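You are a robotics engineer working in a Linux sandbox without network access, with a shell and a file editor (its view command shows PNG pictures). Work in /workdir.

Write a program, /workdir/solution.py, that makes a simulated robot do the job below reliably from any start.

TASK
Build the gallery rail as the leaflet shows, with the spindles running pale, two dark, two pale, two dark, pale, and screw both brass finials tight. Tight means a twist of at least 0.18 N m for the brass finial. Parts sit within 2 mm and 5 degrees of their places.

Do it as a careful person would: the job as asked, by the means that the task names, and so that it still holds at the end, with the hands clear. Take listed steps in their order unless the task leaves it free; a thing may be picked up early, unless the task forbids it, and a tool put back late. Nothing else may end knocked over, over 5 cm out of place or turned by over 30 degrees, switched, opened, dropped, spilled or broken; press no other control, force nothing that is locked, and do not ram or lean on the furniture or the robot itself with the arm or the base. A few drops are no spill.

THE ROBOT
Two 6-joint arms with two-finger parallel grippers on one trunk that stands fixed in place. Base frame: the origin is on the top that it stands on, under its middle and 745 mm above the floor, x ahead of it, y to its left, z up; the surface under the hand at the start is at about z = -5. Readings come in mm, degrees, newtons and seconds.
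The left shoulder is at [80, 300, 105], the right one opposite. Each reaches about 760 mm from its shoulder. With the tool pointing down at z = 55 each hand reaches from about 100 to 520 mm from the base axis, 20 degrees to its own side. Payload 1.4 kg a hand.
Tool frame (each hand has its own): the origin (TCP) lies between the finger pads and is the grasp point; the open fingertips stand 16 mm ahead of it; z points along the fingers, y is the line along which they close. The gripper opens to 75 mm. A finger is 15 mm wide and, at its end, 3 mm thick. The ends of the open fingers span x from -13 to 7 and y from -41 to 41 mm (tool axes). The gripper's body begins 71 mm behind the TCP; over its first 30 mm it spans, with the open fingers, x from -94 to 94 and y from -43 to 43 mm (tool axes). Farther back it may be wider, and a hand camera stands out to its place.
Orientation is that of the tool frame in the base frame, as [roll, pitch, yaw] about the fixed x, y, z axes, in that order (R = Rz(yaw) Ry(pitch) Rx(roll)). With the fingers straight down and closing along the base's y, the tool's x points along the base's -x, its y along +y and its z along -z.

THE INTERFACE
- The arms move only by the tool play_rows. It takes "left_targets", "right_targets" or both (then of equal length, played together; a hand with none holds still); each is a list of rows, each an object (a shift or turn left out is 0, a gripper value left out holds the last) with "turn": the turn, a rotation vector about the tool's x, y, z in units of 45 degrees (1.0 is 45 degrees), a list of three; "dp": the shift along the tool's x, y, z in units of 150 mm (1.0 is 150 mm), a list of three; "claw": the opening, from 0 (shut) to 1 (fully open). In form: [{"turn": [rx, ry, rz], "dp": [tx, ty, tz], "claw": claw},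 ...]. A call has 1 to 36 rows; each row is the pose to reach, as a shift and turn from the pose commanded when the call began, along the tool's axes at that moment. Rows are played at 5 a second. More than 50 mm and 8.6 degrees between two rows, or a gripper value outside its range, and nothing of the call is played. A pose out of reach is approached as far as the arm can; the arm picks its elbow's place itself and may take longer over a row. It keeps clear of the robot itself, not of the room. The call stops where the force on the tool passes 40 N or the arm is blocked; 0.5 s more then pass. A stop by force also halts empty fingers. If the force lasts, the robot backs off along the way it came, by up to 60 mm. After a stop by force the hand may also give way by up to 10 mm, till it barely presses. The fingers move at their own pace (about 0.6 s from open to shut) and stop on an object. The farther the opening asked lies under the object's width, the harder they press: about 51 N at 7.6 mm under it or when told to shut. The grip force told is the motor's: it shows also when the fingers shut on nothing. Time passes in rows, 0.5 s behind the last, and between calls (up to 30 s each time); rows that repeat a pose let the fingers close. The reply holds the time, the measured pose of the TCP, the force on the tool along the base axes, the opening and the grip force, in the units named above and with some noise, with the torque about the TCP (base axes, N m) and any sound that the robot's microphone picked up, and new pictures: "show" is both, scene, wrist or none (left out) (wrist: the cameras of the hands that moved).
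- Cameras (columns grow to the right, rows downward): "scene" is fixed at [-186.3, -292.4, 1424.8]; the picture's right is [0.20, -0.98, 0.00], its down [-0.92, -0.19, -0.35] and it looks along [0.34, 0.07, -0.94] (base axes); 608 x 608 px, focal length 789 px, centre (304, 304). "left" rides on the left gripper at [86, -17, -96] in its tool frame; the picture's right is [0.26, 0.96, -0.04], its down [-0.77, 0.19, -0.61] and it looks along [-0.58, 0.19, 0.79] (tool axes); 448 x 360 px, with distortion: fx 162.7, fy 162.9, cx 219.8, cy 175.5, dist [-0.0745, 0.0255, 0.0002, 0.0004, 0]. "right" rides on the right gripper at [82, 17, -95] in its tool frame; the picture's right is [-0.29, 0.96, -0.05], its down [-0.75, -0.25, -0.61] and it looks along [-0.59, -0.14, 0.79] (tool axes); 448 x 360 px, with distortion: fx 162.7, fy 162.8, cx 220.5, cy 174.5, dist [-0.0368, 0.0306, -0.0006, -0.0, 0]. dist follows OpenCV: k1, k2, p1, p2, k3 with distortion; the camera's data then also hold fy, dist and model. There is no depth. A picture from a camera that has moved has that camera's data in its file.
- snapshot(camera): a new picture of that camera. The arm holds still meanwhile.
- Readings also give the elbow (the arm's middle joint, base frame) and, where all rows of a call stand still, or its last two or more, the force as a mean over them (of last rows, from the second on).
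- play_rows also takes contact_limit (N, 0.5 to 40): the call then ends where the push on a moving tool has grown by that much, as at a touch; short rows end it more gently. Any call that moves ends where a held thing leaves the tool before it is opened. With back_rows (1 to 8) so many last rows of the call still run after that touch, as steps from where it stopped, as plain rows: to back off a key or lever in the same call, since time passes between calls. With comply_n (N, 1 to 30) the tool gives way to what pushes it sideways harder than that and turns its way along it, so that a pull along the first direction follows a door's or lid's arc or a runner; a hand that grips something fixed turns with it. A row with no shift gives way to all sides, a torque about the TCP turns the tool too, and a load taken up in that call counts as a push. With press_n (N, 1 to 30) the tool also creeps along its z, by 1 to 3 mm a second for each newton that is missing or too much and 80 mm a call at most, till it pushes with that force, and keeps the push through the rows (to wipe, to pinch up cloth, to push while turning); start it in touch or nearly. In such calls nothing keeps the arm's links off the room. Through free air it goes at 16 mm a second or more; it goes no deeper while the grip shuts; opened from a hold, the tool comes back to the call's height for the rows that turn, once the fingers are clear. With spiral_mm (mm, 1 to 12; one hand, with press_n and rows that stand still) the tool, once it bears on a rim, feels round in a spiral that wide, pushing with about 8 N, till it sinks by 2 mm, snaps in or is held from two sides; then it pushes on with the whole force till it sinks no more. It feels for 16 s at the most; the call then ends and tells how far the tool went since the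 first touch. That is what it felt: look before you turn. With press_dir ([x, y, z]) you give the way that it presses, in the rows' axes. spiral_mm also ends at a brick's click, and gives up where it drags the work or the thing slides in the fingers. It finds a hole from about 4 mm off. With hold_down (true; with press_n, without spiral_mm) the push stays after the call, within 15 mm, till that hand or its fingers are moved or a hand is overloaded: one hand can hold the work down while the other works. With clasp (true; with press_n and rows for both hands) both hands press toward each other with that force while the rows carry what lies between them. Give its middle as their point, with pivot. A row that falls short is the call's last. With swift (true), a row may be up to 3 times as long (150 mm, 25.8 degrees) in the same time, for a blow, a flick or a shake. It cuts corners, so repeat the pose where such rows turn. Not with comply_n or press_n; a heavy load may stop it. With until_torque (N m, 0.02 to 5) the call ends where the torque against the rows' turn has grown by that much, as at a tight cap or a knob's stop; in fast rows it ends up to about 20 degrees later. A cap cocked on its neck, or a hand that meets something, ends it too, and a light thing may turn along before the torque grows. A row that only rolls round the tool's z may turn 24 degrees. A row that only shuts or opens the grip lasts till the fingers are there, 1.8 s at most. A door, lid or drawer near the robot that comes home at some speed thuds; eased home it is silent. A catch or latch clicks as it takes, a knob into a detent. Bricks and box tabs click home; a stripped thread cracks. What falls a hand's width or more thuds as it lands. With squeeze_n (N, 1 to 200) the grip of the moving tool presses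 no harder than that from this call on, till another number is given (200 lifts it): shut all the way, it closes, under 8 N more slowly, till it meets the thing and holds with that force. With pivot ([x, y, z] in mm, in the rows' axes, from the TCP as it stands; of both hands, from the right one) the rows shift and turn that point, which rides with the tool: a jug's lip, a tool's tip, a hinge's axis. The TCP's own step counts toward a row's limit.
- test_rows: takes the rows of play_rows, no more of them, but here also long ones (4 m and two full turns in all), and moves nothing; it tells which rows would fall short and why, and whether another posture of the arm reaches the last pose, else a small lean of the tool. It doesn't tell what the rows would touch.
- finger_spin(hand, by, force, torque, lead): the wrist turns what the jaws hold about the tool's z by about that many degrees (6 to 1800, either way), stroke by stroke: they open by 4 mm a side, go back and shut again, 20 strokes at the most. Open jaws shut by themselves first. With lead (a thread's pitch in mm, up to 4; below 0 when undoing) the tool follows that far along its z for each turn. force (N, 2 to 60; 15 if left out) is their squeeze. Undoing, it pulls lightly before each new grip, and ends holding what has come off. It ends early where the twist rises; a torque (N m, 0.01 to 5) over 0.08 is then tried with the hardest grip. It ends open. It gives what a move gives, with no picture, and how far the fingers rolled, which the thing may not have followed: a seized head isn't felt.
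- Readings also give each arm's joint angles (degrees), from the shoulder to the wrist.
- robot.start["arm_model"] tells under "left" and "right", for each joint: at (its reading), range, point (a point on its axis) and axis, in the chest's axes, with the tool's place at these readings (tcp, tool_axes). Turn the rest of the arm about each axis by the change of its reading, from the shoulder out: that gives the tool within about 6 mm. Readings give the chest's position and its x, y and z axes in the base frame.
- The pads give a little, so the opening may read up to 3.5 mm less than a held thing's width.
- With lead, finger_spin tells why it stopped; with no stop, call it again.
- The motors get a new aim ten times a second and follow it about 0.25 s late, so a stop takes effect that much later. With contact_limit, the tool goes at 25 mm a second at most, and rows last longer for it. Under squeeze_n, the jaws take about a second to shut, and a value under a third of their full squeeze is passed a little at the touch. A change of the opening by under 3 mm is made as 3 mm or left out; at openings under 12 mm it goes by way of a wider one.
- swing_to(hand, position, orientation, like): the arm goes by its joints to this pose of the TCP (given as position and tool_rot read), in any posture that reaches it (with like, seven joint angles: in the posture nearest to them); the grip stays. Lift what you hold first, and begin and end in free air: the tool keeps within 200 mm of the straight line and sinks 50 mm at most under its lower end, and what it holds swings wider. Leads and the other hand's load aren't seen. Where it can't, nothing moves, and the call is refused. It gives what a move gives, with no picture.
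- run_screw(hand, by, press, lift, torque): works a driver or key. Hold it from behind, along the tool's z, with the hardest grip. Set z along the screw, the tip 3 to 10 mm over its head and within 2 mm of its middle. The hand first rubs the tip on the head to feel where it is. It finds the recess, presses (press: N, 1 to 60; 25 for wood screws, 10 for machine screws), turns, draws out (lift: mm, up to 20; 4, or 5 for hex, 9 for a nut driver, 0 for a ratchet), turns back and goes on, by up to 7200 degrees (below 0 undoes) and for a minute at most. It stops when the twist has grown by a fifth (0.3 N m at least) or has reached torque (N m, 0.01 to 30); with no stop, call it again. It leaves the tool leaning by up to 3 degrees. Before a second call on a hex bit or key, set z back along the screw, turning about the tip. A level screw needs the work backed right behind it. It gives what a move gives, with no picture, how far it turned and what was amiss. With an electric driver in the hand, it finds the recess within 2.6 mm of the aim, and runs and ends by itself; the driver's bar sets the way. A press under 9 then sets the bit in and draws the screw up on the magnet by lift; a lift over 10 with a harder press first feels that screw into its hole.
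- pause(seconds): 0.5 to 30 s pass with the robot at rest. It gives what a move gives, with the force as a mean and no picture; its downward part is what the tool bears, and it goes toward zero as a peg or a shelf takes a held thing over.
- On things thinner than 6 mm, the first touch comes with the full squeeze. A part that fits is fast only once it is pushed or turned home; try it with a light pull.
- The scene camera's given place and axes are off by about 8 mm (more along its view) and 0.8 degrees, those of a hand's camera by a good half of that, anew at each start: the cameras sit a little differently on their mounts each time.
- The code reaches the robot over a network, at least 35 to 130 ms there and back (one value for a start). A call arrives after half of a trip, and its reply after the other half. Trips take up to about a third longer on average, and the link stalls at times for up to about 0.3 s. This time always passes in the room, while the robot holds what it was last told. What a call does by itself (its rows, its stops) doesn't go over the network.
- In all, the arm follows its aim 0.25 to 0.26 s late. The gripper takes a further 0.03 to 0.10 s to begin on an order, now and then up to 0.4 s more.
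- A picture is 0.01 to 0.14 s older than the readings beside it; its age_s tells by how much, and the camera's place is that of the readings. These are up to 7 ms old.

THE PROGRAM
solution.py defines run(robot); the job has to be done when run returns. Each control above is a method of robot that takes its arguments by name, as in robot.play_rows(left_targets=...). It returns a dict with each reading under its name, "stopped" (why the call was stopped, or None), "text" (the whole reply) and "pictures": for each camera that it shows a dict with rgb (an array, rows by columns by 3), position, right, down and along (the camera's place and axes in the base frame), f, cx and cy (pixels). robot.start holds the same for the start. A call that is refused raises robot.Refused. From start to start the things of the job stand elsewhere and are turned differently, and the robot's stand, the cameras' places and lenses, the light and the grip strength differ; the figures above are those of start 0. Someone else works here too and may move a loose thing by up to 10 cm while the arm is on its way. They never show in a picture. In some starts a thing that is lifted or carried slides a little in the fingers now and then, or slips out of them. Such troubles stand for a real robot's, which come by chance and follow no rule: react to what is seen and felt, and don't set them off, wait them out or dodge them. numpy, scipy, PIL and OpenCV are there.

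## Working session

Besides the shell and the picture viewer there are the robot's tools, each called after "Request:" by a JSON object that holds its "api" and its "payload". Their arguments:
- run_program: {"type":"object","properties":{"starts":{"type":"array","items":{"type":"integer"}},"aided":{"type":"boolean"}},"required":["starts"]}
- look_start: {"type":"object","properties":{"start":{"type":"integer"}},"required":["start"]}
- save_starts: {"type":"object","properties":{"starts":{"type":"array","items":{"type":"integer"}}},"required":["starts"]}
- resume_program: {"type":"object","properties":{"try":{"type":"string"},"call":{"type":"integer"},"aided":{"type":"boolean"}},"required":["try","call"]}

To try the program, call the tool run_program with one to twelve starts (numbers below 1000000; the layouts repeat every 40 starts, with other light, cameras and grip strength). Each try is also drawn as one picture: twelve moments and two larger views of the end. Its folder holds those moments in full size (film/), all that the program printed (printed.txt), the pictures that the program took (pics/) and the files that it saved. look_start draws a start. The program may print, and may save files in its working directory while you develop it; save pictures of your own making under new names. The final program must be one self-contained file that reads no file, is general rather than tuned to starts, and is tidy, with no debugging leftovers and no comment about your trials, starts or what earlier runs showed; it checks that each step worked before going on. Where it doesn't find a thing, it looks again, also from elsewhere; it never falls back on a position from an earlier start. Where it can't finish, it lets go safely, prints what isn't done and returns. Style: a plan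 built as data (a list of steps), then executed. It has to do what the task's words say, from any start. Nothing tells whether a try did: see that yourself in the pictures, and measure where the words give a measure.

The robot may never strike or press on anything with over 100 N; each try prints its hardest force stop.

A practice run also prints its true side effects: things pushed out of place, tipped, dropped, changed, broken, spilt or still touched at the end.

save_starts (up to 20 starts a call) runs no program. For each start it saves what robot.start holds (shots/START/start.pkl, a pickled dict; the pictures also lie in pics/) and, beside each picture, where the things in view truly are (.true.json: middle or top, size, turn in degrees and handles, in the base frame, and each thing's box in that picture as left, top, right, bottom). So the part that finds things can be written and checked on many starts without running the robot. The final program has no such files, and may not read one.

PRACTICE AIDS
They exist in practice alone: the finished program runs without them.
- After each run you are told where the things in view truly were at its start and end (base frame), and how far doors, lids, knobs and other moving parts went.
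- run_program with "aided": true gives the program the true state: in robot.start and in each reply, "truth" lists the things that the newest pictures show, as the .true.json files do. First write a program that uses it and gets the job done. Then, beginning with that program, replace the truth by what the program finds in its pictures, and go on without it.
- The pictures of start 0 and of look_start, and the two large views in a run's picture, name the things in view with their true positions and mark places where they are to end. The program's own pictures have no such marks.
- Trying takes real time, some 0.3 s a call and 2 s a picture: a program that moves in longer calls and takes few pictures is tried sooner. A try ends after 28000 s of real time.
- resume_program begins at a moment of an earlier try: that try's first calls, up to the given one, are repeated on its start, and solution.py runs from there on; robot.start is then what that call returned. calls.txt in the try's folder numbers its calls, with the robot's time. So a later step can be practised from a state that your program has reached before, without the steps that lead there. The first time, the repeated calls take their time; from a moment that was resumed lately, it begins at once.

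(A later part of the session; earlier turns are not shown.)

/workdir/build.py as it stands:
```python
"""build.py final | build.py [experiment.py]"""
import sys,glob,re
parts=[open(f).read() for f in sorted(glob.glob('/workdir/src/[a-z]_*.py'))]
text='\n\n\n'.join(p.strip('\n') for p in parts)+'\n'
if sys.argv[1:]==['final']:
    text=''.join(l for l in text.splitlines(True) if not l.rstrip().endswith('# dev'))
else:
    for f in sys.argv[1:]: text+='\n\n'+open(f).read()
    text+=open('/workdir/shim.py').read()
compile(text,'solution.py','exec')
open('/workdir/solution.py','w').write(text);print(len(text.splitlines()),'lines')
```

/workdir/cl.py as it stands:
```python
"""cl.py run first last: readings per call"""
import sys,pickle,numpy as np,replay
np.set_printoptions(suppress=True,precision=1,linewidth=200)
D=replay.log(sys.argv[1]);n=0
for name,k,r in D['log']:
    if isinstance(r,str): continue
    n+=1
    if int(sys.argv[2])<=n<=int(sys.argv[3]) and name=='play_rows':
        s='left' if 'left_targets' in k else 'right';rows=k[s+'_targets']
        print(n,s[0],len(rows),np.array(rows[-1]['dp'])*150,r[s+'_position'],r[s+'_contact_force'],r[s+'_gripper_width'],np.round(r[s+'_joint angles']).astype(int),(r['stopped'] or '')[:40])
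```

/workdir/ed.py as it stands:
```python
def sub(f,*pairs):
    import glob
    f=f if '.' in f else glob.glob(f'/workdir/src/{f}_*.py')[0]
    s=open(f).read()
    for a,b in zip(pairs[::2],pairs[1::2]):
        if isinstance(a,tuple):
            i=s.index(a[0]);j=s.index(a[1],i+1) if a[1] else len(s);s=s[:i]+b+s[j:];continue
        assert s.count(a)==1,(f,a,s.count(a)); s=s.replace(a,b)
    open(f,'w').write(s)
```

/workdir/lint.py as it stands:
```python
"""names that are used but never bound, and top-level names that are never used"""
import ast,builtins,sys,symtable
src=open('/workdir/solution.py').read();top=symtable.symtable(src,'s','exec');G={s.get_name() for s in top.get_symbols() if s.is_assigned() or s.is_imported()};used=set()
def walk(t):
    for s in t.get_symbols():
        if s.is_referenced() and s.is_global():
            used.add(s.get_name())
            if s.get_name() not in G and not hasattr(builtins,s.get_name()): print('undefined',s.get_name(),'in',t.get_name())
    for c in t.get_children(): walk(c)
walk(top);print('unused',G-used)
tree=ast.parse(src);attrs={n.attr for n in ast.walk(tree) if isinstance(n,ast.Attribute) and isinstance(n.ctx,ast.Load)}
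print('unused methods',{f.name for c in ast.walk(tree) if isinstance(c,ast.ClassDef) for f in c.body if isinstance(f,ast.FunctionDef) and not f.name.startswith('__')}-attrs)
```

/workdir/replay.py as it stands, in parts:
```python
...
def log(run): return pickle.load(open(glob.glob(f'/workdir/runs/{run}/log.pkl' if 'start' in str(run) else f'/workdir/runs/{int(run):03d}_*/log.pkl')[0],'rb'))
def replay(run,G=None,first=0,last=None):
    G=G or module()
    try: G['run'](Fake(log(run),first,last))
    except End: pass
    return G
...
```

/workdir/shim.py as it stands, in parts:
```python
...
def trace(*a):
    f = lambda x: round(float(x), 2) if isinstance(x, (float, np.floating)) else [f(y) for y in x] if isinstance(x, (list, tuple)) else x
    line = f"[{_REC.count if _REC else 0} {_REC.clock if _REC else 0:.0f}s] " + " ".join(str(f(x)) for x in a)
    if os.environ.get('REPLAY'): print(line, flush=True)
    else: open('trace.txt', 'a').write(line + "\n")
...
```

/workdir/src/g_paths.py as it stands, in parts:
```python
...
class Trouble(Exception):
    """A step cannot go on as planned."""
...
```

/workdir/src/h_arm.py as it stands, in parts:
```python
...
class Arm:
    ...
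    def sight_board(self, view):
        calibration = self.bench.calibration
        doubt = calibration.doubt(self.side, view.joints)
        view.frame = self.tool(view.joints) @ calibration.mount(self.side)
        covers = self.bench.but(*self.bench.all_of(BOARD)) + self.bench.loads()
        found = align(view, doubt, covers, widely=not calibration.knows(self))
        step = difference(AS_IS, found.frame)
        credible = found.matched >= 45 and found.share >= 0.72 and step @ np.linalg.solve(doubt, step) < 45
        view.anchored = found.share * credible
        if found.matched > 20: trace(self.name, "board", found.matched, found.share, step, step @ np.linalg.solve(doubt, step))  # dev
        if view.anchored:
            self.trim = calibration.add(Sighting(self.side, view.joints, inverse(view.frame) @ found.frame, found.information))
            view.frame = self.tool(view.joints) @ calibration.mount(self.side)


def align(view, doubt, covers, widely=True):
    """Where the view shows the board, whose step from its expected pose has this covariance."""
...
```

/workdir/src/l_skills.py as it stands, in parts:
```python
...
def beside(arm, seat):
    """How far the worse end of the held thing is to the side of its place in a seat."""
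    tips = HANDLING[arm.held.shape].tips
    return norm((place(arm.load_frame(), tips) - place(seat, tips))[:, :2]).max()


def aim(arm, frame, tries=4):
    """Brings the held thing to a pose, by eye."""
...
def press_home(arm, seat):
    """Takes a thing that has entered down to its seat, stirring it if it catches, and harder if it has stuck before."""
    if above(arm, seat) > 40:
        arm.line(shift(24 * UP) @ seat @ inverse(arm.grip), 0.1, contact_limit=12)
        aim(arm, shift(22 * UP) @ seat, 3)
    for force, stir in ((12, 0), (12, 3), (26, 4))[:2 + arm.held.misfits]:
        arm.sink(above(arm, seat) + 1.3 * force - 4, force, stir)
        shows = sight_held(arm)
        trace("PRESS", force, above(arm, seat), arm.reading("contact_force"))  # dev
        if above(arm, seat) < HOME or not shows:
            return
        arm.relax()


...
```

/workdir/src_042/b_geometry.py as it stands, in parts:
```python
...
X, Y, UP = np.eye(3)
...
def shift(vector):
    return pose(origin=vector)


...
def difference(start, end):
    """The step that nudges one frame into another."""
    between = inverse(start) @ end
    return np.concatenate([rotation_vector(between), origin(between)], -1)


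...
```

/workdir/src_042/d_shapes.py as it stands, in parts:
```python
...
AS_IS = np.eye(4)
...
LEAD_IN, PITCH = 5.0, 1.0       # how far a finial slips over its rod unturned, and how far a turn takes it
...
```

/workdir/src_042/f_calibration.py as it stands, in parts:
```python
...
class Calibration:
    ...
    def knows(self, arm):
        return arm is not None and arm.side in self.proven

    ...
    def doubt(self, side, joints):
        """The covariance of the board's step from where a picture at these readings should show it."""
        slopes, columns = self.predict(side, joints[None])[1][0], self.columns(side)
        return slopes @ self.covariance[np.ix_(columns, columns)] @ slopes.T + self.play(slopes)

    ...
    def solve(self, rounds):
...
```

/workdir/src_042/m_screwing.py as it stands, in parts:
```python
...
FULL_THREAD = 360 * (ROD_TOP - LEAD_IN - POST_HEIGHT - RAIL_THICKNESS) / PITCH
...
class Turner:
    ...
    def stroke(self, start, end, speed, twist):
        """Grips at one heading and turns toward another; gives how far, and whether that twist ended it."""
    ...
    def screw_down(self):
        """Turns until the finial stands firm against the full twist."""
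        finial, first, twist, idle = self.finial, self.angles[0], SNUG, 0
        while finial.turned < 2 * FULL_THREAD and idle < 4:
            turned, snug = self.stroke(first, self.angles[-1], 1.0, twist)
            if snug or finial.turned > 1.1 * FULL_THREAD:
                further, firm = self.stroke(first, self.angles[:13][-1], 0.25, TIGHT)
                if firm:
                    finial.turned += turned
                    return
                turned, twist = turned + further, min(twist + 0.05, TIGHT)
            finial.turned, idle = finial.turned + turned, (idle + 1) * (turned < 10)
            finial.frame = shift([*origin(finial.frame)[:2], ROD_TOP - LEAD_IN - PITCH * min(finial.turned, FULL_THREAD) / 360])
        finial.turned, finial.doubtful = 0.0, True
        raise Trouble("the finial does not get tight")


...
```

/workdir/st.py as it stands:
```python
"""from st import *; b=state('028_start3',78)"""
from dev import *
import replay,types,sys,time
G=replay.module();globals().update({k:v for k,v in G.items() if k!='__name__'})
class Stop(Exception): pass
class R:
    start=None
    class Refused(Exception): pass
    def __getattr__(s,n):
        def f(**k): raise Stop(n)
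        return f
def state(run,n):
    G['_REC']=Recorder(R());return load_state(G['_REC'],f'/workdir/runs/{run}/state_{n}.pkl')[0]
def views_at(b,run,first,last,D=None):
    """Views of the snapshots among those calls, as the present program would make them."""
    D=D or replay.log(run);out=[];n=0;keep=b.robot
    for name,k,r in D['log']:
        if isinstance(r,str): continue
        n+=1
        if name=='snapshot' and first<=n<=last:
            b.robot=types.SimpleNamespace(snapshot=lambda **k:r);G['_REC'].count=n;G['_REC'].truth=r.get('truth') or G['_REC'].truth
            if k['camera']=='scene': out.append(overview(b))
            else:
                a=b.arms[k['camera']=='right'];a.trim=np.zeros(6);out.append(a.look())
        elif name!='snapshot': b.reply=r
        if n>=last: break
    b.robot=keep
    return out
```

View /workdir/v/a.png

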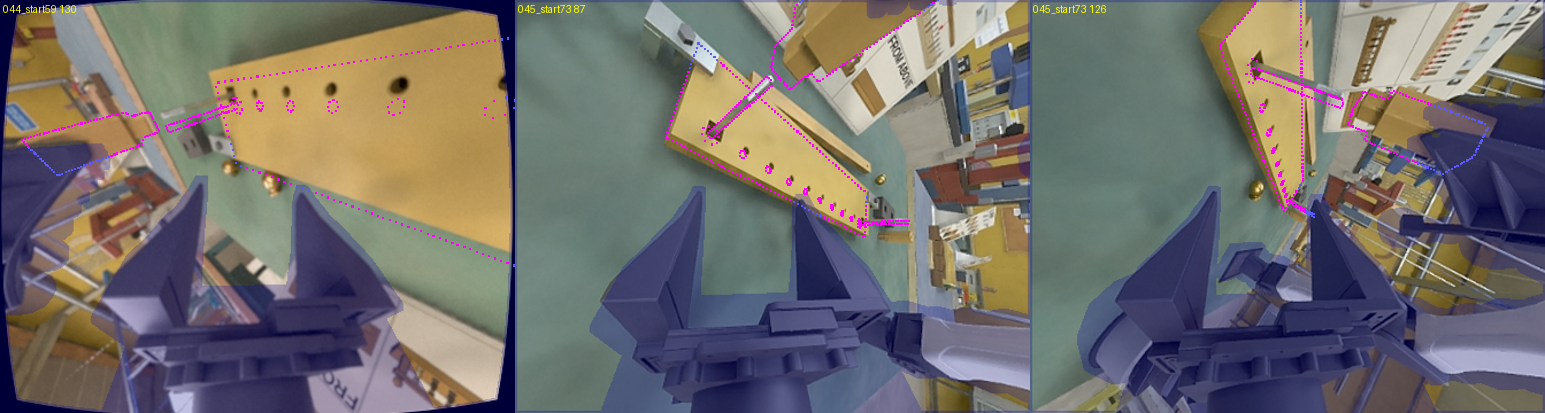

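```bash
cd /workdir && cat > /tmp/e.py <<'E'
from ed import sub
sub('h',('''        found = align(view, doubt, covers, widely=not calibration.knows(self))''','''        if view.anchored:
            self.trim'''),
'''        for leeway, least in ((1, 0.72), (25, 0.88))[:1 + calibration.knows(self)]:
            found = align(view, leeway * doubt, covers, widely=leeway > 1 or not calibration.knows(self))
            step = difference(AS_IS, found.frame)
            credible = found.matched >= 45 and found.share >= least and step @ np.linalg.solve(doubt, step) < 45 * leeway
            view.anchored = found.share * credible
            if found.matched > 20: trace(self.name, "board", leeway, found.matched, found.share, step, step @ np.linalg.solve(doubt, step))  # dev
            if credible or found.in_sight < 55:
                break
''')
E
PYTHONPATH=/workdir python /tmp/e.py && python build.py && sed -n '/def sight_board/,/^def align/p' src/h_arm.py; cat > t45.py <<'E'
from st import *
import glob
for run,cs in (('044_start59',[130]),('045_start73',[87,126,431]),('045_start68',[349]),('042_start77',[401]),('044_start46',[380])):
    D=replay.log(run);S=sorted(int(f.split('_')[-1][:-4]) for f in glob.glob(f'runs/{run}/state_*.pkl'))
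    for c in cs:
        b=state(run,max(s for s in S if s<c));t=time.time()
        v=views_at(b,run,c,c,D);print(run,c,v[0].anchored,round(time.time()-t,1),np.sqrt(np.diag(b.calibration.doubt(v[0].arm.side,v[0].joints))),v[0].arm.trim)
E
python t45.py
```

```text
2670 lines
    def sight_board(self, view):
        calibration = self.bench.calibration
        doubt = calibration.doubt(self.side, view.joints)
        view.frame = self.tool(view.joints) @ calibration.mount(self.side)
        covers = self.bench.but(*self.bench.all_of(BOARD)) + self.bench.loads()
        for leeway, least in ((1, 0.72), (25, 0.88))[:1 + calibration.knows(self)]:
            found = align(view, leeway * doubt, covers, widely=leeway > 1 or not calibration.knows(self))
            step = difference(AS_IS, found.frame)
            credible = found.matched >= 45 and found.share >= least and step @ np.linalg.solve(doubt, step) < 45 * leeway
            view.anchored = found.share * credible
            if found.matched > 20: trace(self.name, "board", leeway, found.matched, found.share, step, step @ np.linalg.solve(doubt, step))  # dev
            if credible or found.in_sight < 55:
                break
        if view.anchored:
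            self.trim = calibration.add(Sighting(self.side, view.joints, inverse(view.frame) @ found.frame, found.information))
            view.frame = self.tool(view.joints) @ calibration.mount(self.side)


def align(view, doubt, covers, widely=True):
[130 0s] left board 25 132 1.0 [  0.13  -0.16  -0.14   0.72 -11.23   3.57] 257.91
044_start59 130 1.0 0.5 [0.17 0.13 0.18 0.93 1.32 0.84] [-0.6   0.46 -0.19 -0.97  0.3  -0.88]
[87 0s] left board 1 182 0.99 [ 0.09 -0.38 -0.   -0.33  5.1   2.79] 105.28
[87 0s] left board 25 178 0.99 [ 0.21 -0.57 -0.17 -0.14  5.31  2.4 ] 160.36
045_start73 87 0.9888888888888889 0.1 [0.15 0.18 0.18 1.09 1.06 1.09] [ 0.64  0.07  0.25  0.19 -0.15  0.57]
[126 0s] left board 1 153 0.89 [ 0.27  0.09  0.38 -2.24  5.78  2.65] 65.88
[126 0s] left board 25 154 0.91 [ 0.43 -0.16  0.12 -1.01  6.41  1.96] 135.14
045_start73 126 0.9058823529411765 0.6 [0.14 0.18 0.18 0.95 1.1  1.26] [ 0.64 -0.    0.16  0.09 -0.24  0.52]
[431 0s] left board 1 82 0.95 [-0.18 -0.28 -0.04 -0.4  -0.45  0.19] 14.7
045_start73 431 0.9534883720930233 0.0 [0.12 0.16 0.16 0.93 0.97 0.77] [-0.02  0.02 -0.01  0.01  0.08 -0.04]
[349 0s] right board 1 87 1.0 [-0.05 -0.04 -0.1   0.52  1.06 -0.57] 1.21
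045_start68 349 1.0 0.0 [0.13 0.14 0.18 0.9  1.69 1.02] [ 0.08 -0.01 -0.01 -0.02 -0.01 -0.  ]
[401 0s] left board 1 66 1.0 [-0.11 -0.06 -0.1   0.18 -1.51  0.05] 1.49
042_start77 401 1.0 0.0 [0.15 0.16 0.17 0.73 1.76 1.08] [-0.08 -0.01  0.    0.02  0.03 -0.04]
[380 0s] left board 1 39 1.0 [-0.02 -0.01  0.15 -0.37  0.83  0.22] 0.99
044_start46 380 0.0 0.0 [0.14 0.1  0.17 0.7  1.22 0.66] [0. 0. 0. 0. 0. 0.]
```

```bash
cd /workdir && grep -h "tightened" runs/04[2-5]_*/trace.txt | awk '{printf "%d ", $4}'; echo; grep -c "passed its limit" runs/0[34]*/trace.txt | grep -v ":0"; python -c "
from st import *
print(FULL_THREAD,PITCH)"; python ck.py 045; cat src/d_shapes.py
```

```text
2131 2134 2137 2150 2126 2125 2126 2132 2129 2134 2134 2137 2131 2139 2124 2130 2128 2131 2130 2140 2130 2128 2132 2133 2126 2125 2126 2137 2126 2131 2126 2129 2131 2125 2125 2138 2133 2135 2127 2135 2127 2130 
runs/032_start21/trace.txt:1
runs/034_start0/trace.txt:1
runs/040_start31/trace.txt:2
runs/044_start62/trace.txt:1
2160.0 1.0
045_start65 awwaawwa off 1.3 tilt 0
045_start66 awwaawwa off 0.7 tilt 0
045_start67 awwaawwa off 1.1 tilt 0
045_start68 awwaawwa off 1.4 tilt 0
045_start70 awaaawww off 449.1 tilt 90
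045_start73 awwaawwa off 1.2 tilt 0

# ----------------------------------------------------------------------------- the things of the job

def creases(pieces, rounded):
    """Points strewn along the pieces' edges, the edges' directions, and the normals of the two faces at each."""
    edges = []
    for hull, corner in itertools.product(map(ConvexHull, pieces), range(3)):
        start, end = (hull.points[hull.simplices[:, corner - back]] for back in (1, 2))
        edges.append([start, end - start, hull.equations[:, :3], hull.equations[hull.neighbors[:, corner], :3]])
    starts, ways, one, other = np.concatenate(edges, 1)
    lengths = np.cumsum((np.abs(ways[:, 2]) if rounded else norm(ways)) * (angle_between(one, other) > 1))
    numbers = np.arange(400 if rounded else 80) + 0.5
    chosen = np.searchsorted(lengths, numbers / len(numbers) * lengths[-1])
    return starts[chosen] + ways[chosen] * (numbers[:, None] * 0.618 % 1), unit(ways[chosen]), one[chosen], other[chosen]


@dataclass(eq=False)
class Shape:
    """A kind of thing.  Its frame stands on the middle of its foot, with z along its axis."""
    name: str
    colour: str                 # which of a view's colour maps shows it
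    pieces: list                # corner points of its convex pieces
    boxes: list                 # what a hand must keep clear of
    stances: list               # how it can rest, as its frame in a level frame on the table
    twins: np.ndarray           # the turns that leave it looking the same
    marks: tuple = ()           # rims of holes: points, the ways into the holes, the faces they are in

    def __post_init__(self):
        corners = np.vstack(self.pieces)
        self.bounds = box(corners.min(0), corners.max(0))
        self.middle, self.size = origin(self.bounds.frame), 2 * self.bounds.half
        count = 40 + int(self.size.max() / 4)
        rim = self.bounds.along_edges(count)
        self.around = self.middle + rim + np.sign(rim) * (np.abs(rim) == self.bounds.half) * self.depths(count)
        rim = self.bounds.along_edges(count)
        nearest = corners[norm(rim[:, None] + self.middle - corners).argmin(1)] - self.middle
        rim = rim if len(self.pieces) == 1 else nearest
        self.inside = self.middle + np.sign(rim) * np.maximum(np.abs(rim) - self.depths(count), 0)
        radius = max(self.size.min() / 2, 3)
        tip = self.bounds.half * (self.size == self.size.max()) * (1 - radius / self.size.max())
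        self.balls = ball_row(self.middle - tip, self.middle + tip, np.median(self.bounds.half) * 1.15,
                              int(self.size.max() / radius / 1.5) + 1)
        self.creases = creases(self.pieces, rounded=len(self.pieces[0]) > 8)

    def depths(self, count):
        """Distances from the surface for probes, from close to it to as far as suits the size."""
        return np.geomspace(2, 4 + np.median(self.size) / 4, count)[:, None]

    def busy_parts(self):
        """Convex pieces that cover the edges which it shows; of large things, the faces stay free."""
        if self.size.max() < 150 or len(self.pieces) > 1:
            return self.pieces
        return [self.pieces[0][[corner, corner | bit, corner]] for corner in range(8) for bit in (1, 2, 4) if not corner & bit]


@dataclass(eq=False)
class Thing:
    shape: Shape
    frame: np.ndarray
    label: str = ""
    wear: np.ndarray = 0.0      # added costs of the grips that have been used on it
    turned: float = 0.0         # how far it has been screwed down
    doubtful: bool = False      # it may not be where the frame says
    stray: bool = False         # it has fallen onto something, and its pose is only roughly known
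    mistaken: tuple = ()        # places where it was taken to have fallen
    misfits: int = 0            # how often it did not go all the way into a seat
    false_alarms: int = 0       # how often it was missed and then found in the same place

    def least_share(self):
        """How much of its outline has to show for it to count as seen."""
        return (0.62 if self.shape is FINIAL else 0.5) * 0.75 ** self.false_alarms

    def boxes(self):
        return [part.moved(self.frame) for part in self.shape.boxes]

    def middle(self):
        return origin(self.frame @ shift(self.shape.middle))

    def probes(self):
        return place(self.frame, self.shape.inside)

    def contents(self):
        return [Thing(SPINDLE, self.frame @ shift(hole)) for hole in BLOCK_HOLES if self.shape is SPINDLE_BLOCK]


def circle(count):
    return rotation(np.arange(count)[:, None] * 360 / count * UP)[:, :, 0]


def turned(*sections):
    """Convex pieces of a turned part, each from its heights and radii."""
    return [np.vstack([circle(20) * radius + height * UP for height, radius in section]) for section in sections]


def upright(width, depth, bottom, top):
    return box((-width / 2, -depth / 2, bottom), (width / 2, depth / 2, top))


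def spins(count):
    return turn(UP, np.arange(count) * 360 / count)


def lying(length, radius):
    return shift((-length / 2, 0, radius)) @ turn(Y, 90)


def rail_stance(roll):
    """The rail on the table, rolled about its length by a multiple of a right angle."""
    return shift((13 if roll % 180 else 8) * UP) @ turn(X, roll) @ shift(-8 * UP)


def rims(centres, radius, face, square=False):
    """Marks for round or square holes in a face that looks up (1) or down (-1)."""
    ways = np.repeat(circle(4), 2, 0) if square else circle(8)
    along = np.cross(ways, UP) * np.resize([0.45, -0.45], 8)[:, None] * square
    points = np.vstack([centre + (ways + along) * radius for centre in np.array(centres, float)])
    return points, np.tile(-ways, (len(centres), 1)), np.tile(face * UP, (len(points), 1))


def brim(width, height):
    """Marks where the sides of a square post meet its top."""
    faces = np.repeat(circle(4), 5, 0)
    points = width * (faces / 2 + np.cross(faces, UP) * np.resize(np.linspace(-1, 1, 5) / 3, 20)[:, None])
    return points + height * UP, np.tile(UP, (20, 1)), faces


def boxy(name, colour, boxes, stances, twins, *marks):
    return Shape(name, colour, [part.corners() for part in boxes], boxes, stances, twins,
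                 tuple(np.vstack(column) for column in zip(*marks)))


AS_IS = np.eye(4)
HOLES = [np.array([40.0 * number - 140, 0, 0]) for number in range(8)]
RODS = [np.array([-180.0, 0, 0]), np.array([180.0, 0, 0])]
BOARD_THICKNESS, ROD_TOP, POST_HEIGHT, RAIL_THICKNESS = 28.0, 87.0, 60.0, 16.0
TABLE, SPINDLE_TENON, TOP_TENON, POST_TENON = -BOARD_THICKNESS, 15.0, 8.0, 17.0
PARTS_TOP = TABLE + 92          # no loose part stands higher
LEAD_IN, PITCH = 5.0, 1.0       # how far a finial slips over its rod unturned, and how far a turn takes it
BLOCK_HOLES = [np.array([x, y, 24 - SPINDLE_TENON]) for x in (-25.0, 25.0) for y in (-66, -22, 22, 66)]

BOARD = boxy("board", "warm", [box((-215, -25, -BOARD_THICKNESS), (215, 85, 0))], [], spins(1))
BOARD_TOP = boxy("board top", "warm", [box((-215, -25, -0.01), (215, 85, 0))], [], spins(1),
                 rims(HOLES, 4.2, 1), rims(RODS, 8.2, 1, square=True))
CLAMPS = boxy("clamps", "any", [upright(66, 32, -BOARD_THICKNESS, 18).moved(shift((x, 67, 0))) for x in (-231, 231)],
              [], spins(1))
ROD = Shape("rod", "any", turned([(0, 2.9), (ROD_TOP, 2.9)]), [upright(6, 6, 0, ROD_TOP)], [], spins(1))
SPINDLE = Shape("spindle", "any",
                turned([(0, 2.6), (1.5, 4), (15, 4)], [(15, 8), (21.5, 8), (24, 5)],
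                       [(24, 4.8), (30, 7.3), (35, 8), (42, 7.2), (57, 4.6)], [(57, 5.5), (60, 5.5)],
                       [(60, 7), (75, 7)], [(75, 4), (81.5, 4), (83, 2.6)]),
                [upright(8, 8, 0, 83), upright(15, 15, 15, 75)], [lying(83, 8)], spins(24))
POST = boxy("post", "warm", [upright(24, 24, POST_TENON, 77), upright(16, 16, 0, POST_TENON)],
            [AS_IS, lying(77, 12), shift(77 * UP) @ turn(X, 180)], spins(4), brim(24, 77))
RAIL = boxy("rail", "warm", [upright(400, 26, 0, RAIL_THICKNESS)], [AS_IS], spins(2),
            rims([rod + RAIL_THICKNESS * UP for rod in RODS], 3.5, 1))
FINIAL = Shape("finial", "warm",
               turned([(0.6, 10.5), (3.2, 10.5), (5.6, 7)], [(5.6, 6.8), (10, 6.8)],
                      [(10, 6.8), (13.5, 10.6), (17.5, 12.2), (25.5, 12.2), (30, 10.4), (33.6, 6.6), (37.4, 0.6)]),
               [upright(22, 22, 0, 36)], [lying(38, 13), AS_IS, shift(34 * UP) @ turn(X, 180)], spins(24))
FALLEN = {RAIL: replace(RAIL, stances=[rail_stance(roll) for roll in (0, 90, 180, 270)]),
          SPINDLE: replace(SPINDLE, stances=SPINDLE.stances + [AS_IS, shift(83 * UP) @ turn(X, 180)])}
GALLERY = boxy("gallery", "warm", [upright(400, 26, 0, POST_HEIGHT + RAIL_THICKNESS)], [], spins(1))
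SPINDLE_BLOCK = boxy("spindle block", "any", [upright(90, 176, 0, 24)], [AS_IS], spins(2))
POST_BLOCK = boxy("post block", "dark", [upright(110, 60, 0, 24)],
                  [AS_IS, shift((0, 12, 30)) @ turn(X, 90), lying(24, 55)], spins(2))
LEAFLET = boxy("leaflet", "bright", [upright(420, 4, 0, 304)], [turn(X, -30)], spins(1))
LEAFLET.boxes.append(box((-210, 0, 0), (210, 195, 6)).moved(turn(X, 30)))
```

```bash
cd /workdir && cat > /tmp/e.py <<'E'
from ed import sub
sub('m','''            turned, snug = self.stroke(first, self.angles[-1], 1.0, twist)
''','''            nearly_down = finial.turned + np.ptp(self.angles) > FULL_THREAD - 90
            turned, snug = self.stroke(first, self.angles[-1], 0.4 if nearly_down else 1.0, twist)
''')
sub('l','''        aim(arm, shift(22 * UP) @ seat, 3)
''','''        aim(arm, shift(22 * UP) @ seat, 3)
        if beside(arm, seat) > 7:
            raise Trouble(f"the {arm.held.shape.name} has gone down beside its rod")
''')
E
PYTHONPATH=/workdir python /tmp/e.py && python build.py && python lint.py; rm -rf runs/0[12]*/pics runs/03[0-7]*/pics; df -h . | tail -1
```

```text
2673 lines
unused {'leaning_cost', 'load_state'}
unused methods set()
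/dev/vda        252G   16G   67G  19% /
```

Request:
{"api": "run_program", "payload": {"starts": [70,74,75,76,79,47], "aided": true}}

```text
start 70: the program ran to its end; ended at 1171 s after 678 calls; force stops 0; side effects: none; picture: runs/046_start70/film.png
truly, at the start (base frame, mm): ash spindle middle [199.0, 175.0, 43.0], turned 1.0 degrees; walnut spindle middle [275.0, 130.0, 43.0], turned 109.0 degrees; walnut spindle middle [313.0, 107.0, 43.0], turned 140.0 degrees; ash spindle middle [339.0, 150.0, 43.0], turned 40.0 degrees; ash spindle middle [301.0, 173.0, 43.0], turned 54.0 degrees; walnut spindle middle [237.0, 152.0, 43.0], turned 159.0 degrees; walnut spindle middle [263.0, 195.0, 43.0], turned 18.0 degrees; ash spindle middle [225.0, 218.0, 43.0], turned 71.0 degrees; gallery post middle [271.0, -95.0, 32.0], turned -43.0 degrees; gallery post middle [300.0, -475.0, 32.0], turned -174.0 degrees; top rail middle [489.0, -105.0, 1.0], turned -84.0 degrees; brass finial middle [460.0, -642.0, 6.0], turned 117.0 degrees; brass finial middle [303.0, -323.0, 6.0], turned -49.0 degrees; spindle block middle [269.0, 162.0, 5.0], turned -121.0 degrees; post block middle [508.0, -511.0, 5.0], turned 81.0 degrees; gallery rail leaflet middle [674.0, -109.0, 126.0], turned -81.0 degrees
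truly, at the end (base frame, mm): ash spindle middle [362.0, -183.0, 47.0], turned -66.0 degrees; walnut spindle middle [345.0, -105.0, 47.0], turned 70.0 degrees; walnut spindle middle [337.0, -66.0, 47.0], turned 105.0 degrees; ash spindle middle [328.0, -27.0, 47.0], turned -15.0 degrees; ash spindle middle [354.0, -144.0, 47.0], turned 21.0 degrees; walnut spindle middle [370.0, -223.0, 47.0], turned 113.0 degrees; walnut spindle middle [378.0, -262.0, 47.0], turned -43.0 degrees; ash spindle middle [387.0, -301.0, 47.0], turned -90.0 degrees; gallery post middle [395.0, -340.0, 43.0], turned -79.0 degrees; gallery post middle [320.0, 12.0, 43.0], turned -78.0 degrees; top rail middle [357.0, -164.0, 89.0], turned -78.0 degrees; brass finial middle [395.0, -340.0, 114.0], turned -170.0 degrees; brass finial middle [320.0, 12.0, 114.0], turned -146.0 degrees; post block middle [508.0, -511.0, 5.0], turned 81.0 degrees; spindle block middle [269.0, 163.0, 5.0], turned -120.0 degrees
Trying to put the left finial on its rod: the finial does not show where it was put.
The gallery rail is built and both finials are tight.

start 74: the program ran to its end; ended at 1099 s after 628 calls; force stops 0; side effects: none; picture: runs/046_start74/film.png
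truly, at the start (base frame, mm): ash spindle middle [355.0, 288.0, 42.0], turned 178.0 degrees; walnut spindle middle [299.0, 203.0, 42.0], turned -87.0 degrees; walnut spindle middle [260.0, 183.0, 42.0], turned 144.0 degrees; ash spindle middle [338.0, 223.0, 42.0], turned -105.0 degrees; ash spindle middle [315.0, 268.0, 42.0], turned 37.0 degrees; walnut spindle middle [377.0, 244.0, 42.0], turned 50.0 degrees; walnut spindle middle [276.0, 248.0, 42.0], turned -146.0 degrees; ash spindle middle [237.0, 228.0, 42.0], turned 146.0 degrees; gallery post middle [604.0, -430.0, 31.0], turned -27.0 degrees; gallery post middle [423.0, -361.0, 31.0], turned 150.0 degrees; top rail middle [486.0, -9.0, 0.0], turned 105.0 degrees; brass finial middle [197.0, -349.0, 5.0], turned -94.0 degrees; brass finial middle [286.0, -327.0, 5.0], turned 18.0 degrees; spindle block middle [307.0, 236.0, 4.0], turned -63.0 degrees; post block middle [521.0, -354.0, 4.0], turned -85.0 degrees; gallery rail leaflet middle [668.0, -117.0, 125.0], turned -68.0 degrees
truly, at the end (base frame, mm): ash spindle middle [322.0, 40.0, 46.0], turned 89.0 degrees; walnut spindle middle [373.0, -195.0, 46.0], turned -137.0 degrees; walnut spindle middle [365.0, -156.0, 46.0], turned 110.0 degrees; ash spindle middle [382.0, -234.0, 46.0], turned -163.0 degrees; ash spindle middle [348.0, -78.0, 46.0], turned -22.0 degrees; walnut spindle middle [331.0, 0.0, 46.0], turned -9.0 degrees; walnut spindle middle [339.0, -39.0, 46.0], turned 127.0 degrees; ash spindle middle [356.0, -117.0, 46.0], turned 45.0 degrees; gallery post middle [313.0, 79.0, 42.0], turned 11.0 degrees; gallery post middle [390.0, -273.0, 42.0], turned -167.0 degrees; top rail middle [352.0, -97.0, 88.0], turned 102.0 degrees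; brass finial middle [314.0, 79.0, 113.0], turned -109.0 degrees; brass finial middle [390.0, -273.0, 113.0], turned -82.0 degrees; spindle block middle [307.0, 236.0, 4.0], turned -63.0 degrees
The gallery rail is built and both finials are tight.

start 75: the program ran to its end; ended at 1084 s after 560 calls; force stops 0; side effects: none; picture: runs/046_start75/film.png
truly, at the start (base frame, mm): ash spindle middle [375.0, 574.0, 50.0], turned -77.0 degrees; walnut spindle middle [327.0, 529.0, 50.0], turned 19.0 degrees; walnut spindle middle [283.0, 533.0, 50.0], turned 136.0 degrees; ash spindle middle [288.0, 583.0, 50.0], turned 76.0 degrees; ash spindle middle [332.0, 579.0, 50.0], turned -149.0 degrees; walnut spindle middle [371.0, 525.0, 50.0], turned 95.0 degrees; walnut spindle middle [244.0, 587.0, 50.0], turned 43.0 degrees; ash spindle middle [239.0, 537.0, 50.0], turned 138.0 degrees; gallery post middle [360.0, -60.0, 38.0], turned -130.0 degrees; gallery post middle [344.0, -163.0, 38.0], turned -38.0 degrees; top rail middle [481.0, 201.0, 8.0], turned -105.0 degrees; brass finial middle [131.0, 102.0, 13.0], turned -111.0 degrees; brass finial middle [268.0, -309.0, 13.0], turned 102.0 degrees; post block middle [422.0, -198.0, 30.0], turned -116.0 degrees; spindle block middle [307.0, 556.0, 12.0], turned -95.0 degrees; gallery rail leaflet middle [632.0, 108.0, 132.0], turned -94.0 degrees
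truly, at the end (base frame, mm): ash spindle middle [362.0, 350.0, 54.0], turned -129.0 degrees; walnut spindle middle [355.0, 270.0, 54.0], turned 6.0 degrees; walnut spindle middle [339.0, 111.0, 54.0], turned 15.0 degrees; ash spindle middle [347.0, 190.0, 54.0], turned -42.0 degrees; ash spindle middle [351.0, 230.0, 54.0], turned 149.0 degrees; walnut spindle middle [358.0, 310.0, 54.0], turned 8.0 degrees; walnut spindle middle [343.0, 151.0, 54.0], turned -106.0 degrees; ash spindle middle [335.0, 71.0, 54.0], turned -13.0 degrees; gallery post middle [332.0, 31.0, 49.0], turned -95.0 degrees; gallery post middle [366.0, 390.0, 49.0], turned -5.0 degrees; top rail middle [348.0, 210.0, 96.0], turned -96.0 degrees; brass finial middle [366.0, 389.0, 121.0], turned -85.0 degrees; brass finial middle [332.0, 31.0, 121.0], turned -104.0 degrees; spindle block middle [307.0, 556.0, 12.0], turned -95.0 degrees
The gallery rail is built and both finials are tight.

start 76: the program ran to its end; ended at 1200 s after 657 calls; force stops 0; side effects: none; picture: runs/046_start76/film.png
truly, at the start (base frame, mm): ash spindle middle [485.0, 291.0, 48.0], turned -74.0 degrees; walnut spindle middle [353.0, 288.0, 48.0], turned 105.0 degrees; walnut spindle middle [354.0, 238.0, 48.0], turned 79.0 degrees; ash spindle middle [398.0, 239.0, 48.0], turned 28.0 degrees; ash spindle middle [441.0, 290.0, 48.0], turned 6.0 degrees; walnut spindle middle [486.0, 241.0, 48.0], turned -106.0 degrees; walnut spindle middle [397.0, 289.0, 48.0], turned 50.0 degrees; ash spindle middle [442.0, 240.0, 48.0], turned -152.0 degrees; gallery post middle [425.0, -338.0, 37.0], turned -38.0 degrees; gallery post middle [339.0, -333.0, 37.0], turned -117.0 degrees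; top rail middle [197.0, -63.0, 6.0], turned 101.0 degrees; brass finial middle [367.0, -386.0, 11.0], turned -71.0 degrees; brass finial middle [499.0, -162.0, 11.0], turned 129.0 degrees; spindle block middle [419.0, 264.0, 10.0], turned -89.0 degrees; post block middle [549.0, -375.0, 10.0], turned -50.0 degrees; gallery rail leaflet middle [671.0, -110.0, 131.0], turned -73.0 degrees
truly, at the end (base frame, mm): ash spindle middle [321.0, 44.0, 52.0], turned -153.0 degrees; walnut spindle middle [363.0, -152.0, 52.0], turned 44.0 degrees; walnut spindle middle [371.0, -191.0, 52.0], turned 45.0 degrees; ash spindle middle [355.0, -113.0, 52.0], turned -53.0 degrees; ash spindle middle [379.0, -230.0, 52.0], turned 36.0 degrees; walnut spindle middle [330.0, 4.0, 52.0], turned -153.0 degrees; walnut spindle middle [338.0, -35.0, 52.0], turned -14.0 degrees; ash spindle middle [346.0, -74.0, 52.0], turned 162.0 degrees; gallery post middle [388.0, -269.0, 48.0], turned 12.0 degrees; gallery post middle [313.0, 83.0, 48.0], turned -77.0 degrees; top rail middle [351.0, -93.0, 94.0], turned -78.0 degrees; brass finial middle [388.0, -269.0, 119.0], turned -96.0 degrees; brass finial middle [313.0, 83.0, 119.0], turned -169.0 degrees; spindle block middle [419.0, 264.0, 10.0], turned -88.0 degrees
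Trying to stand a pale spindle in hole 4: the left arm does not reach that far.
The gallery rail is built and both finials are tight.

start 79: the program ran to its end; ended at 1112 s after 582 calls; force stops 0; side effects: none; picture: runs/046_start79/film.png
truly, at the start (base frame, mm): ash spindle middle [257.0, 108.0, 50.0], turned -144.0 degrees; walnut spindle middle [288.0, 140.0, 50.0], turned -52.0 degrees; walnut spindle middle [262.0, 42.0, 50.0], turned 51.0 degrees; ash spindle middle [293.0, 73.0, 50.0], turned -19.0 degrees; ash spindle middle [318.0, 171.0, 50.0], turned -34.0 degrees; walnut spindle middle [324.0, 105.0, 50.0], turned 36.0 degrees; walnut spindle middle [354.0, 136.0, 50.0], turned 114.0 degrees; ash spindle middle [226.0, 76.0, 50.0], turned -42.0 degrees; gallery post middle [496.0, -591.0, 38.0], turned -8.0 degrees; gallery post middle [248.0, -734.0, 38.0], turned 80.0 degrees; top rail middle [487.0, -220.0, 8.0], turned 86.0 degrees; brass finial middle [235.0, -515.0, 13.0], turned 40.0 degrees; brass finial middle [229.0, -632.0, 13.0], turned 82.0 degrees; spindle block middle [290.0, 106.0, 12.0], turned -44.0 degrees; gallery rail leaflet middle [643.0, -307.0, 132.0], turned -88.0 degrees; post block middle [413.0, -552.0, 12.0], turned -104.0 degrees
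truly, at the end (base frame, mm): ash spindle middle [328.0, -74.0, 54.0], turned 178.0 degrees; walnut spindle middle [318.0, -314.0, 54.0], turned -119.0 degrees; walnut spindle middle [326.0, -114.0, 54.0], turned 88.0 degrees; ash spindle middle [321.0, -234.0, 54.0], turned -80.0 degrees; ash spindle middle [317.0, -354.0, 54.0], turned -99.0 degrees; walnut spindle middle [324.0, -154.0, 54.0], turned 75.0 degrees; walnut spindle middle [320.0, -274.0, 54.0], turned 48.0 degrees; ash spindle middle [323.0, -194.0, 54.0], turned -106.0 degrees; gallery post middle [329.0, -34.0, 49.0], turned 87.0 degrees; gallery post middle [315.0, -393.0, 49.0], turned 178.0 degrees; top rail middle [322.0, -214.0, 96.0], turned 88.0 degrees; brass finial middle [329.0, -34.0, 121.0], turned -110.0 degrees; brass finial middle [315.0, -394.0, 121.0], turned 119.0 degrees; post block middle [413.0, -552.0, 12.0], turned -104.0 degrees
The gallery rail is built and both finials are tight.

start 47: the program ran to its end; ended at 1144 s after 711 calls; force stops 0; side effects: none; picture: runs/046_start47/film.png
truly, at the start (base frame, mm): ash spindle middle [446.0, 205.0, 46.0], turned 117.0 degrees; walnut spindle middle [490.0, 201.0, 46.0], turned 167.0 degrees; walnut spindle middle [359.0, 214.0, 46.0], turned 174.0 degrees; ash spindle middle [407.0, 260.0, 46.0], turned 5.0 degrees; ash spindle middle [451.0, 255.0, 46.0], turned -13.0 degrees; walnut spindle middle [364.0, 264.0, 46.0], turned 75.0 degrees; walnut spindle middle [403.0, 210.0, 46.0], turned 141.0 degrees; ash spindle middle [495.0, 251.0, 46.0], turned 71.0 degrees; gallery post middle [460.0, -487.0, 8.0], turned 128.0 degrees; gallery post middle [231.0, -380.0, 34.0], turned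 -146.0 degrees; top rail middle [473.0, -124.0, 4.0], turned -95.0 degrees; brass finial middle [109.0, -465.0, 9.0], turned 120.0 degrees; brass finial middle [216.0, -243.0, 9.0], turned -53.0 degrees; spindle block middle [427.0, 233.0, 8.0], turned -96.0 degrees; post block middle [374.0, -439.0, 8.0], turned -101.0 degrees; gallery rail leaflet middle [622.0, -212.0, 128.0], turned -95.0 degrees
truly, at the end (base frame, mm): ash spindle middle [279.0, -267.0, 50.0], turned 59.0 degrees; walnut spindle middle [308.0, -29.0, 50.0], turned 106.0 degrees; walnut spindle middle [289.0, -188.0, 50.0], turned 102.0 degrees; ash spindle middle [293.0, -148.0, 50.0], turned -72.0 degrees; ash spindle middle [298.0, -109.0, 50.0], turned -68.0 degrees; walnut spindle middle [303.0, -69.0, 50.0], turned 5.0 degrees; walnut spindle middle [284.0, -228.0, 50.0], turned 72.0 degrees; ash spindle middle [312.0, 11.0, 50.0], turned -27.0 degrees; gallery post middle [275.0, -307.0, 45.0], turned 83.0 degrees; gallery post middle [317.0, 51.0, 45.0], turned -97.0 degrees; top rail middle [295.0, -129.0, 92.0], turned -97.0 degrees; brass finial middle [274.0, -307.0, 117.0], turned 165.0 degrees; brass finial middle [317.0, 50.0, 117.0], turned -148.0 degrees; post block middle [374.0, -439.0, 8.0], turned -101.0 degrees; spindle block middle [427.0, 233.0, 8.0], turned -96.0 degrees
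The gallery rail is built and both finials are tight.
```

```bash
cd /workdir; ./sm 046 | cut -c1-140; python ck.py 046; grep -h "board 25" runs/046_*/trace.txt | awk '{print $1,$3,$6,$7,$NF}' | tr '\n' ';' | cut -c1-1500; echo; for s in 70 76; do n=$(grep TROUBLE runs/046_start$s/trace.txt | head -1 | sed -E 's/^\[([0-9]+).*/\1/'); ./tr 046_start$s $((n-12)) $((n+22)) "PECK|PRESS|STATE|seated|route|gripped|improv|sight|hunted|in hand" 110 | head -20; echo; done
```

```text
== 046_start47 calls 711 pecks 19 routes 14: The gallery rail is built and both finials are tight.
== 046_start70 calls 678 pecks 15 routes 15: The gallery rail is built and both finials are tight.
459 REPLY heard: thud
461  the finial does not show where it was put 424
== 046_start74 calls 628 pecks 17 routes 14: The gallery rail is built and both finials are tight.
== 046_start75 calls 560 pecks 13 routes 13: The gallery rail is built and both finials are tight.
== 046_start76 calls 657 pecks 15 routes 16: The gallery rail is built and both finials are tight.
258  the left arm does not reach that far 318
== 046_start79 calls 582 pecks 13 routes 13: The gallery rail is built and both finials are tight.
046_start47 awwaawwa off 1.6 tilt 0
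046_start70 awwaawwa off 1.3 tilt 0
046_start74 awwaawwa off 1.6 tilt 0
046_start75 awwaawwa off 1.3 tilt 0
046_start76 awwaawwa off 1.3 tilt 0
046_start79 awwaawwa off 0.6 tilt 0
[70 left 76 0.7 27.91;[77 right 93 0.91 680.13;[204 left 143 0.98 34.74;[99 left 56 0.67 72.71;[102 left 50 0.67 186.78;[105 left 51 0.65 5383.26;[357 right 51 0.86 11584.73;[361 right 57 0.89 15385.91;[363 right 56 0.84 41705.18;[365 right 56 0.78 42420.15;[420 left 59 0.74 30.66;[424 left 53 0.7 14.88;[426 left 47 0.76 108729.35;[430 left 48 0.73 23365.59;

451 in hand [1, 1] 32 0.84 [-0.03 -0.0 -0.0 -0.2 -0.2 0.4] T[-2.2 3.8 -3.6]10
457 in hand [1, 1] 29 0.76 [0.04 0.0 0.0 -0.2 -0.8 1.0] T[-3.1 1.6 -2.7]11
457 PECK 1 -3.41 [-0.2, 0.3, -1.8]
461 seated? finial 0 0.0 0.02 4.12 1.5 T[-87.8 -30. -113.1]0
461 STATE TROUBLE the finial does not show where it was put 424
466 seated? finial 0 0.0 0.0 1.0 1.59 T[-87.8 -29.9 -113.1]0
470 hunted finial [-81.63 -32.56 -111.5] T[-2.3 1.3 -3.1]0
470 route finial 1.56 right 2 direct
473 sight finial 29 0.69 [0.01 -0.1 0.1 0.3 0.7 0.2]
475 sight finial 67 0.74 [-0.06 -0.2 1.3 0.3 -0.3 0.2]
477 gripped 24.6 [0.27 -0.24 -0.0 -1.1 -0.8 -1.5] T[-2.8 1.6 -3.5]0
483 in hand [1, 1] 49 0.98 [-0.14 -0. 0.0 -0. 0.2 -0.] T[-3.8 2.8 -3.8]0

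248 in hand [1] 22 0.61 [-0.74 0.6 1.5 -1.0 -0.0 -0.6] T[-7. -1.9 0.8]1
250 in hand [1] 13 0.37 [-0.41 0.5 0.7 -1.1 0.4 -0.8] T[-6.4 -1.6 1.2]0
252 in hand [1] 16 0.8 [-1.84 -0. 0.79 -0. 0.4 -0.] T[-12.1 -4.7 -6.3]0
252 PECK 0 -4.01 [0.6, -1.4, 1.5]
254 in hand [1] 13 0.5 [0.27 0.54 -0.3 0.9 0.3 0.6] T[-10.7 -4.6 -4.4]3
256 in hand [1] 11 0.44 [-0.09 0.0 0.0 0.3 1.0 0.0] T[-11.1 -4.5 -4.7]3
258 in hand [1] 21 0.72 [-1.12 -0. 0.4 0. 0.1 0.] T[-8.4 -3.3 -1.]2
258 STATE TROUBLE the left arm does not reach that far 318
266 sight spindle 24 0.45 [0.25 -0.1 0.8 3.8 -0.0 -0.6]
274 hunted spindle [-16.65 41.99 -33.7] T[-9.5 -14.1 -0.1]91
274 route spindle 1.83 left 2 direct
276 sight spindle 35 0.85 [0.45 0.3 -1.4 1.2 -1.4 -0.8]
278 sight spindle 81 0.92 [0.11 -0.0 -0.4 -0.3 1.2 0.0]
```

```bash
cd /workdir && f=$(grep -l "board 25 93" runs/046_*/trace.txt); echo $f; r=$(basename $(dirname $f)); NOT=xx ./tr $r 70 86 "board|sight|gripped|route|STATE" 130; python cl.py $r 74 78; NOT="xx" ./tr 046_start76 236 258 "aim|afresh|PECK|grip|route" 110;  python cl.py 046_start76 250 258
```

```text
runs/046_start70/trace.txt
70 left board 1 69 0.66 [-0.09 -0.2 -0.0 2.5 -1.8 2.9] 10.0
70 left board 25 76 0.7 [-0.05 -0.08 -0.1 4.1 -2. 1.8] 27.91
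72 left board 1 189 1.0 [0.1 -0.06 -0.18 2.1 -0.9 0.6] 5.82
72 STATE tell the pale spindles from the dark ones 297
72 STATE lay the finials within reach 297
72 route post 2.23 right 2 direct
75 right board 1 96 0.88 [-0. -0.1 0.4 -1.95 -0.8 0.0] 7.21
75 sight post 64 0.83 [-0.27 0.0 -0.2 -4.2 1.2 -0.1]
77 right board 1 72 0.71 [0.28 0.0 0.0 -0.0 -0.4 0.8] 13.87
77 right board 25 93 0.91 [1.77 0.3 0.3 1.2 -2.8 1.8] 680.13
77 sight post 133 0.83 [0.59 0.0 2.9 -0.4 -3.1 -3.2]
79 gripped 23.0 [-0.11 -0.17 0.2 0.2 0.7 1.0] T[-1.9 2.9 2.8]0
84 right board 1 82 1.0 [-0.05 0.1 0.01 -0.4 -0.5 0.1] 2.17
85 left board 1 142 0.95 [0.52 0.3 0.0 -0.0 1.1 -0.1] 13.49
74 r 11 [ 22.5 142.7  91.4] [276.9, -479.3, 98.5] [-0.3, -2.7, 0.9] 47.0 [-46 -10   0 121  49  68 -49] 
76 r 3 [ 0.5 -2.3 27.5] [291.4, -480.9, 75.6] [0.6, -1.3, 1.3] 47.0 [-44  -8   0 124  42  68 -48] 
78 r 3 [-0.1  0.4 26.4] [304.6, -478.9, 51.8] [-2.8, 1.4, -0.8] 47.0 [-42  -3   0 126  36  68 -49] 
238 route spindle 1.87 left 2 direct
244 gripped 12.5 [0.33 -0.11 0.1 -1.2 -0.2 -1.7] T[-9.1 -8.4 0.7]0
248 afresh 22 0.61 -> 20 0.51 [-0.2 2.5 0.3 -0.9 0.3 -1.1]
250 afresh 13 0.37 -> 20 0.53 [-2.0 3.2 1.0 -0.8 -0.9 -0.1]
250 aim 0.68 [0.05 0.3 -0.3]
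252 afresh 16 0.57 -> 16 0.8 [-1.81 -3.4 0.8 -6.6 0.1 -6.0]
252 PECK 0 -4.01 [0.6, -1.4, 1.5]
254 afresh 13 0.5 -> 20 0.59 [-0.62 2.9 0.0 5.8 -0.0 4.5]
256 afresh 11 0.44 -> 21 0.62 [-1.0 2.2 0.1 6.7 -0.0 3.8]
256 aim 2.31 [-0.36 0. 0.7]
258 afresh 14 0.56 -> 21 0.72 [-1.1 -2.3 0.4 5. 0.2 4.3]
258 aim 3.13 [2.7 -1.97 -0.0]
251 l 9 [ 4.4  0.5 16.8] [351.2, -67.3, 84.0] [0.6, -1.4, 1.5] 12.5 [51 44  0 53 70 88  3] 
253 l 3 [  0.4  -0.2 -20. ] [347.1, -62.6, 103.9] [-4.3, 5.5, -2.4] 12.5 [50 50  0 36 83 87  3] 
255 l 2 [-0.1  0.4  7.9] [348.9, -63.4, 94.4] [1.6, -1.9, 1.6] 12.5 [51 50  0 40 81 89  2] 
257 l 1 [ 0.4 -2.2 -0.5] [347.8, -64.2, 94.6] [1.3, -1.6, 2.0] 12.5 [51 49  0 41 80 89  2] 
```

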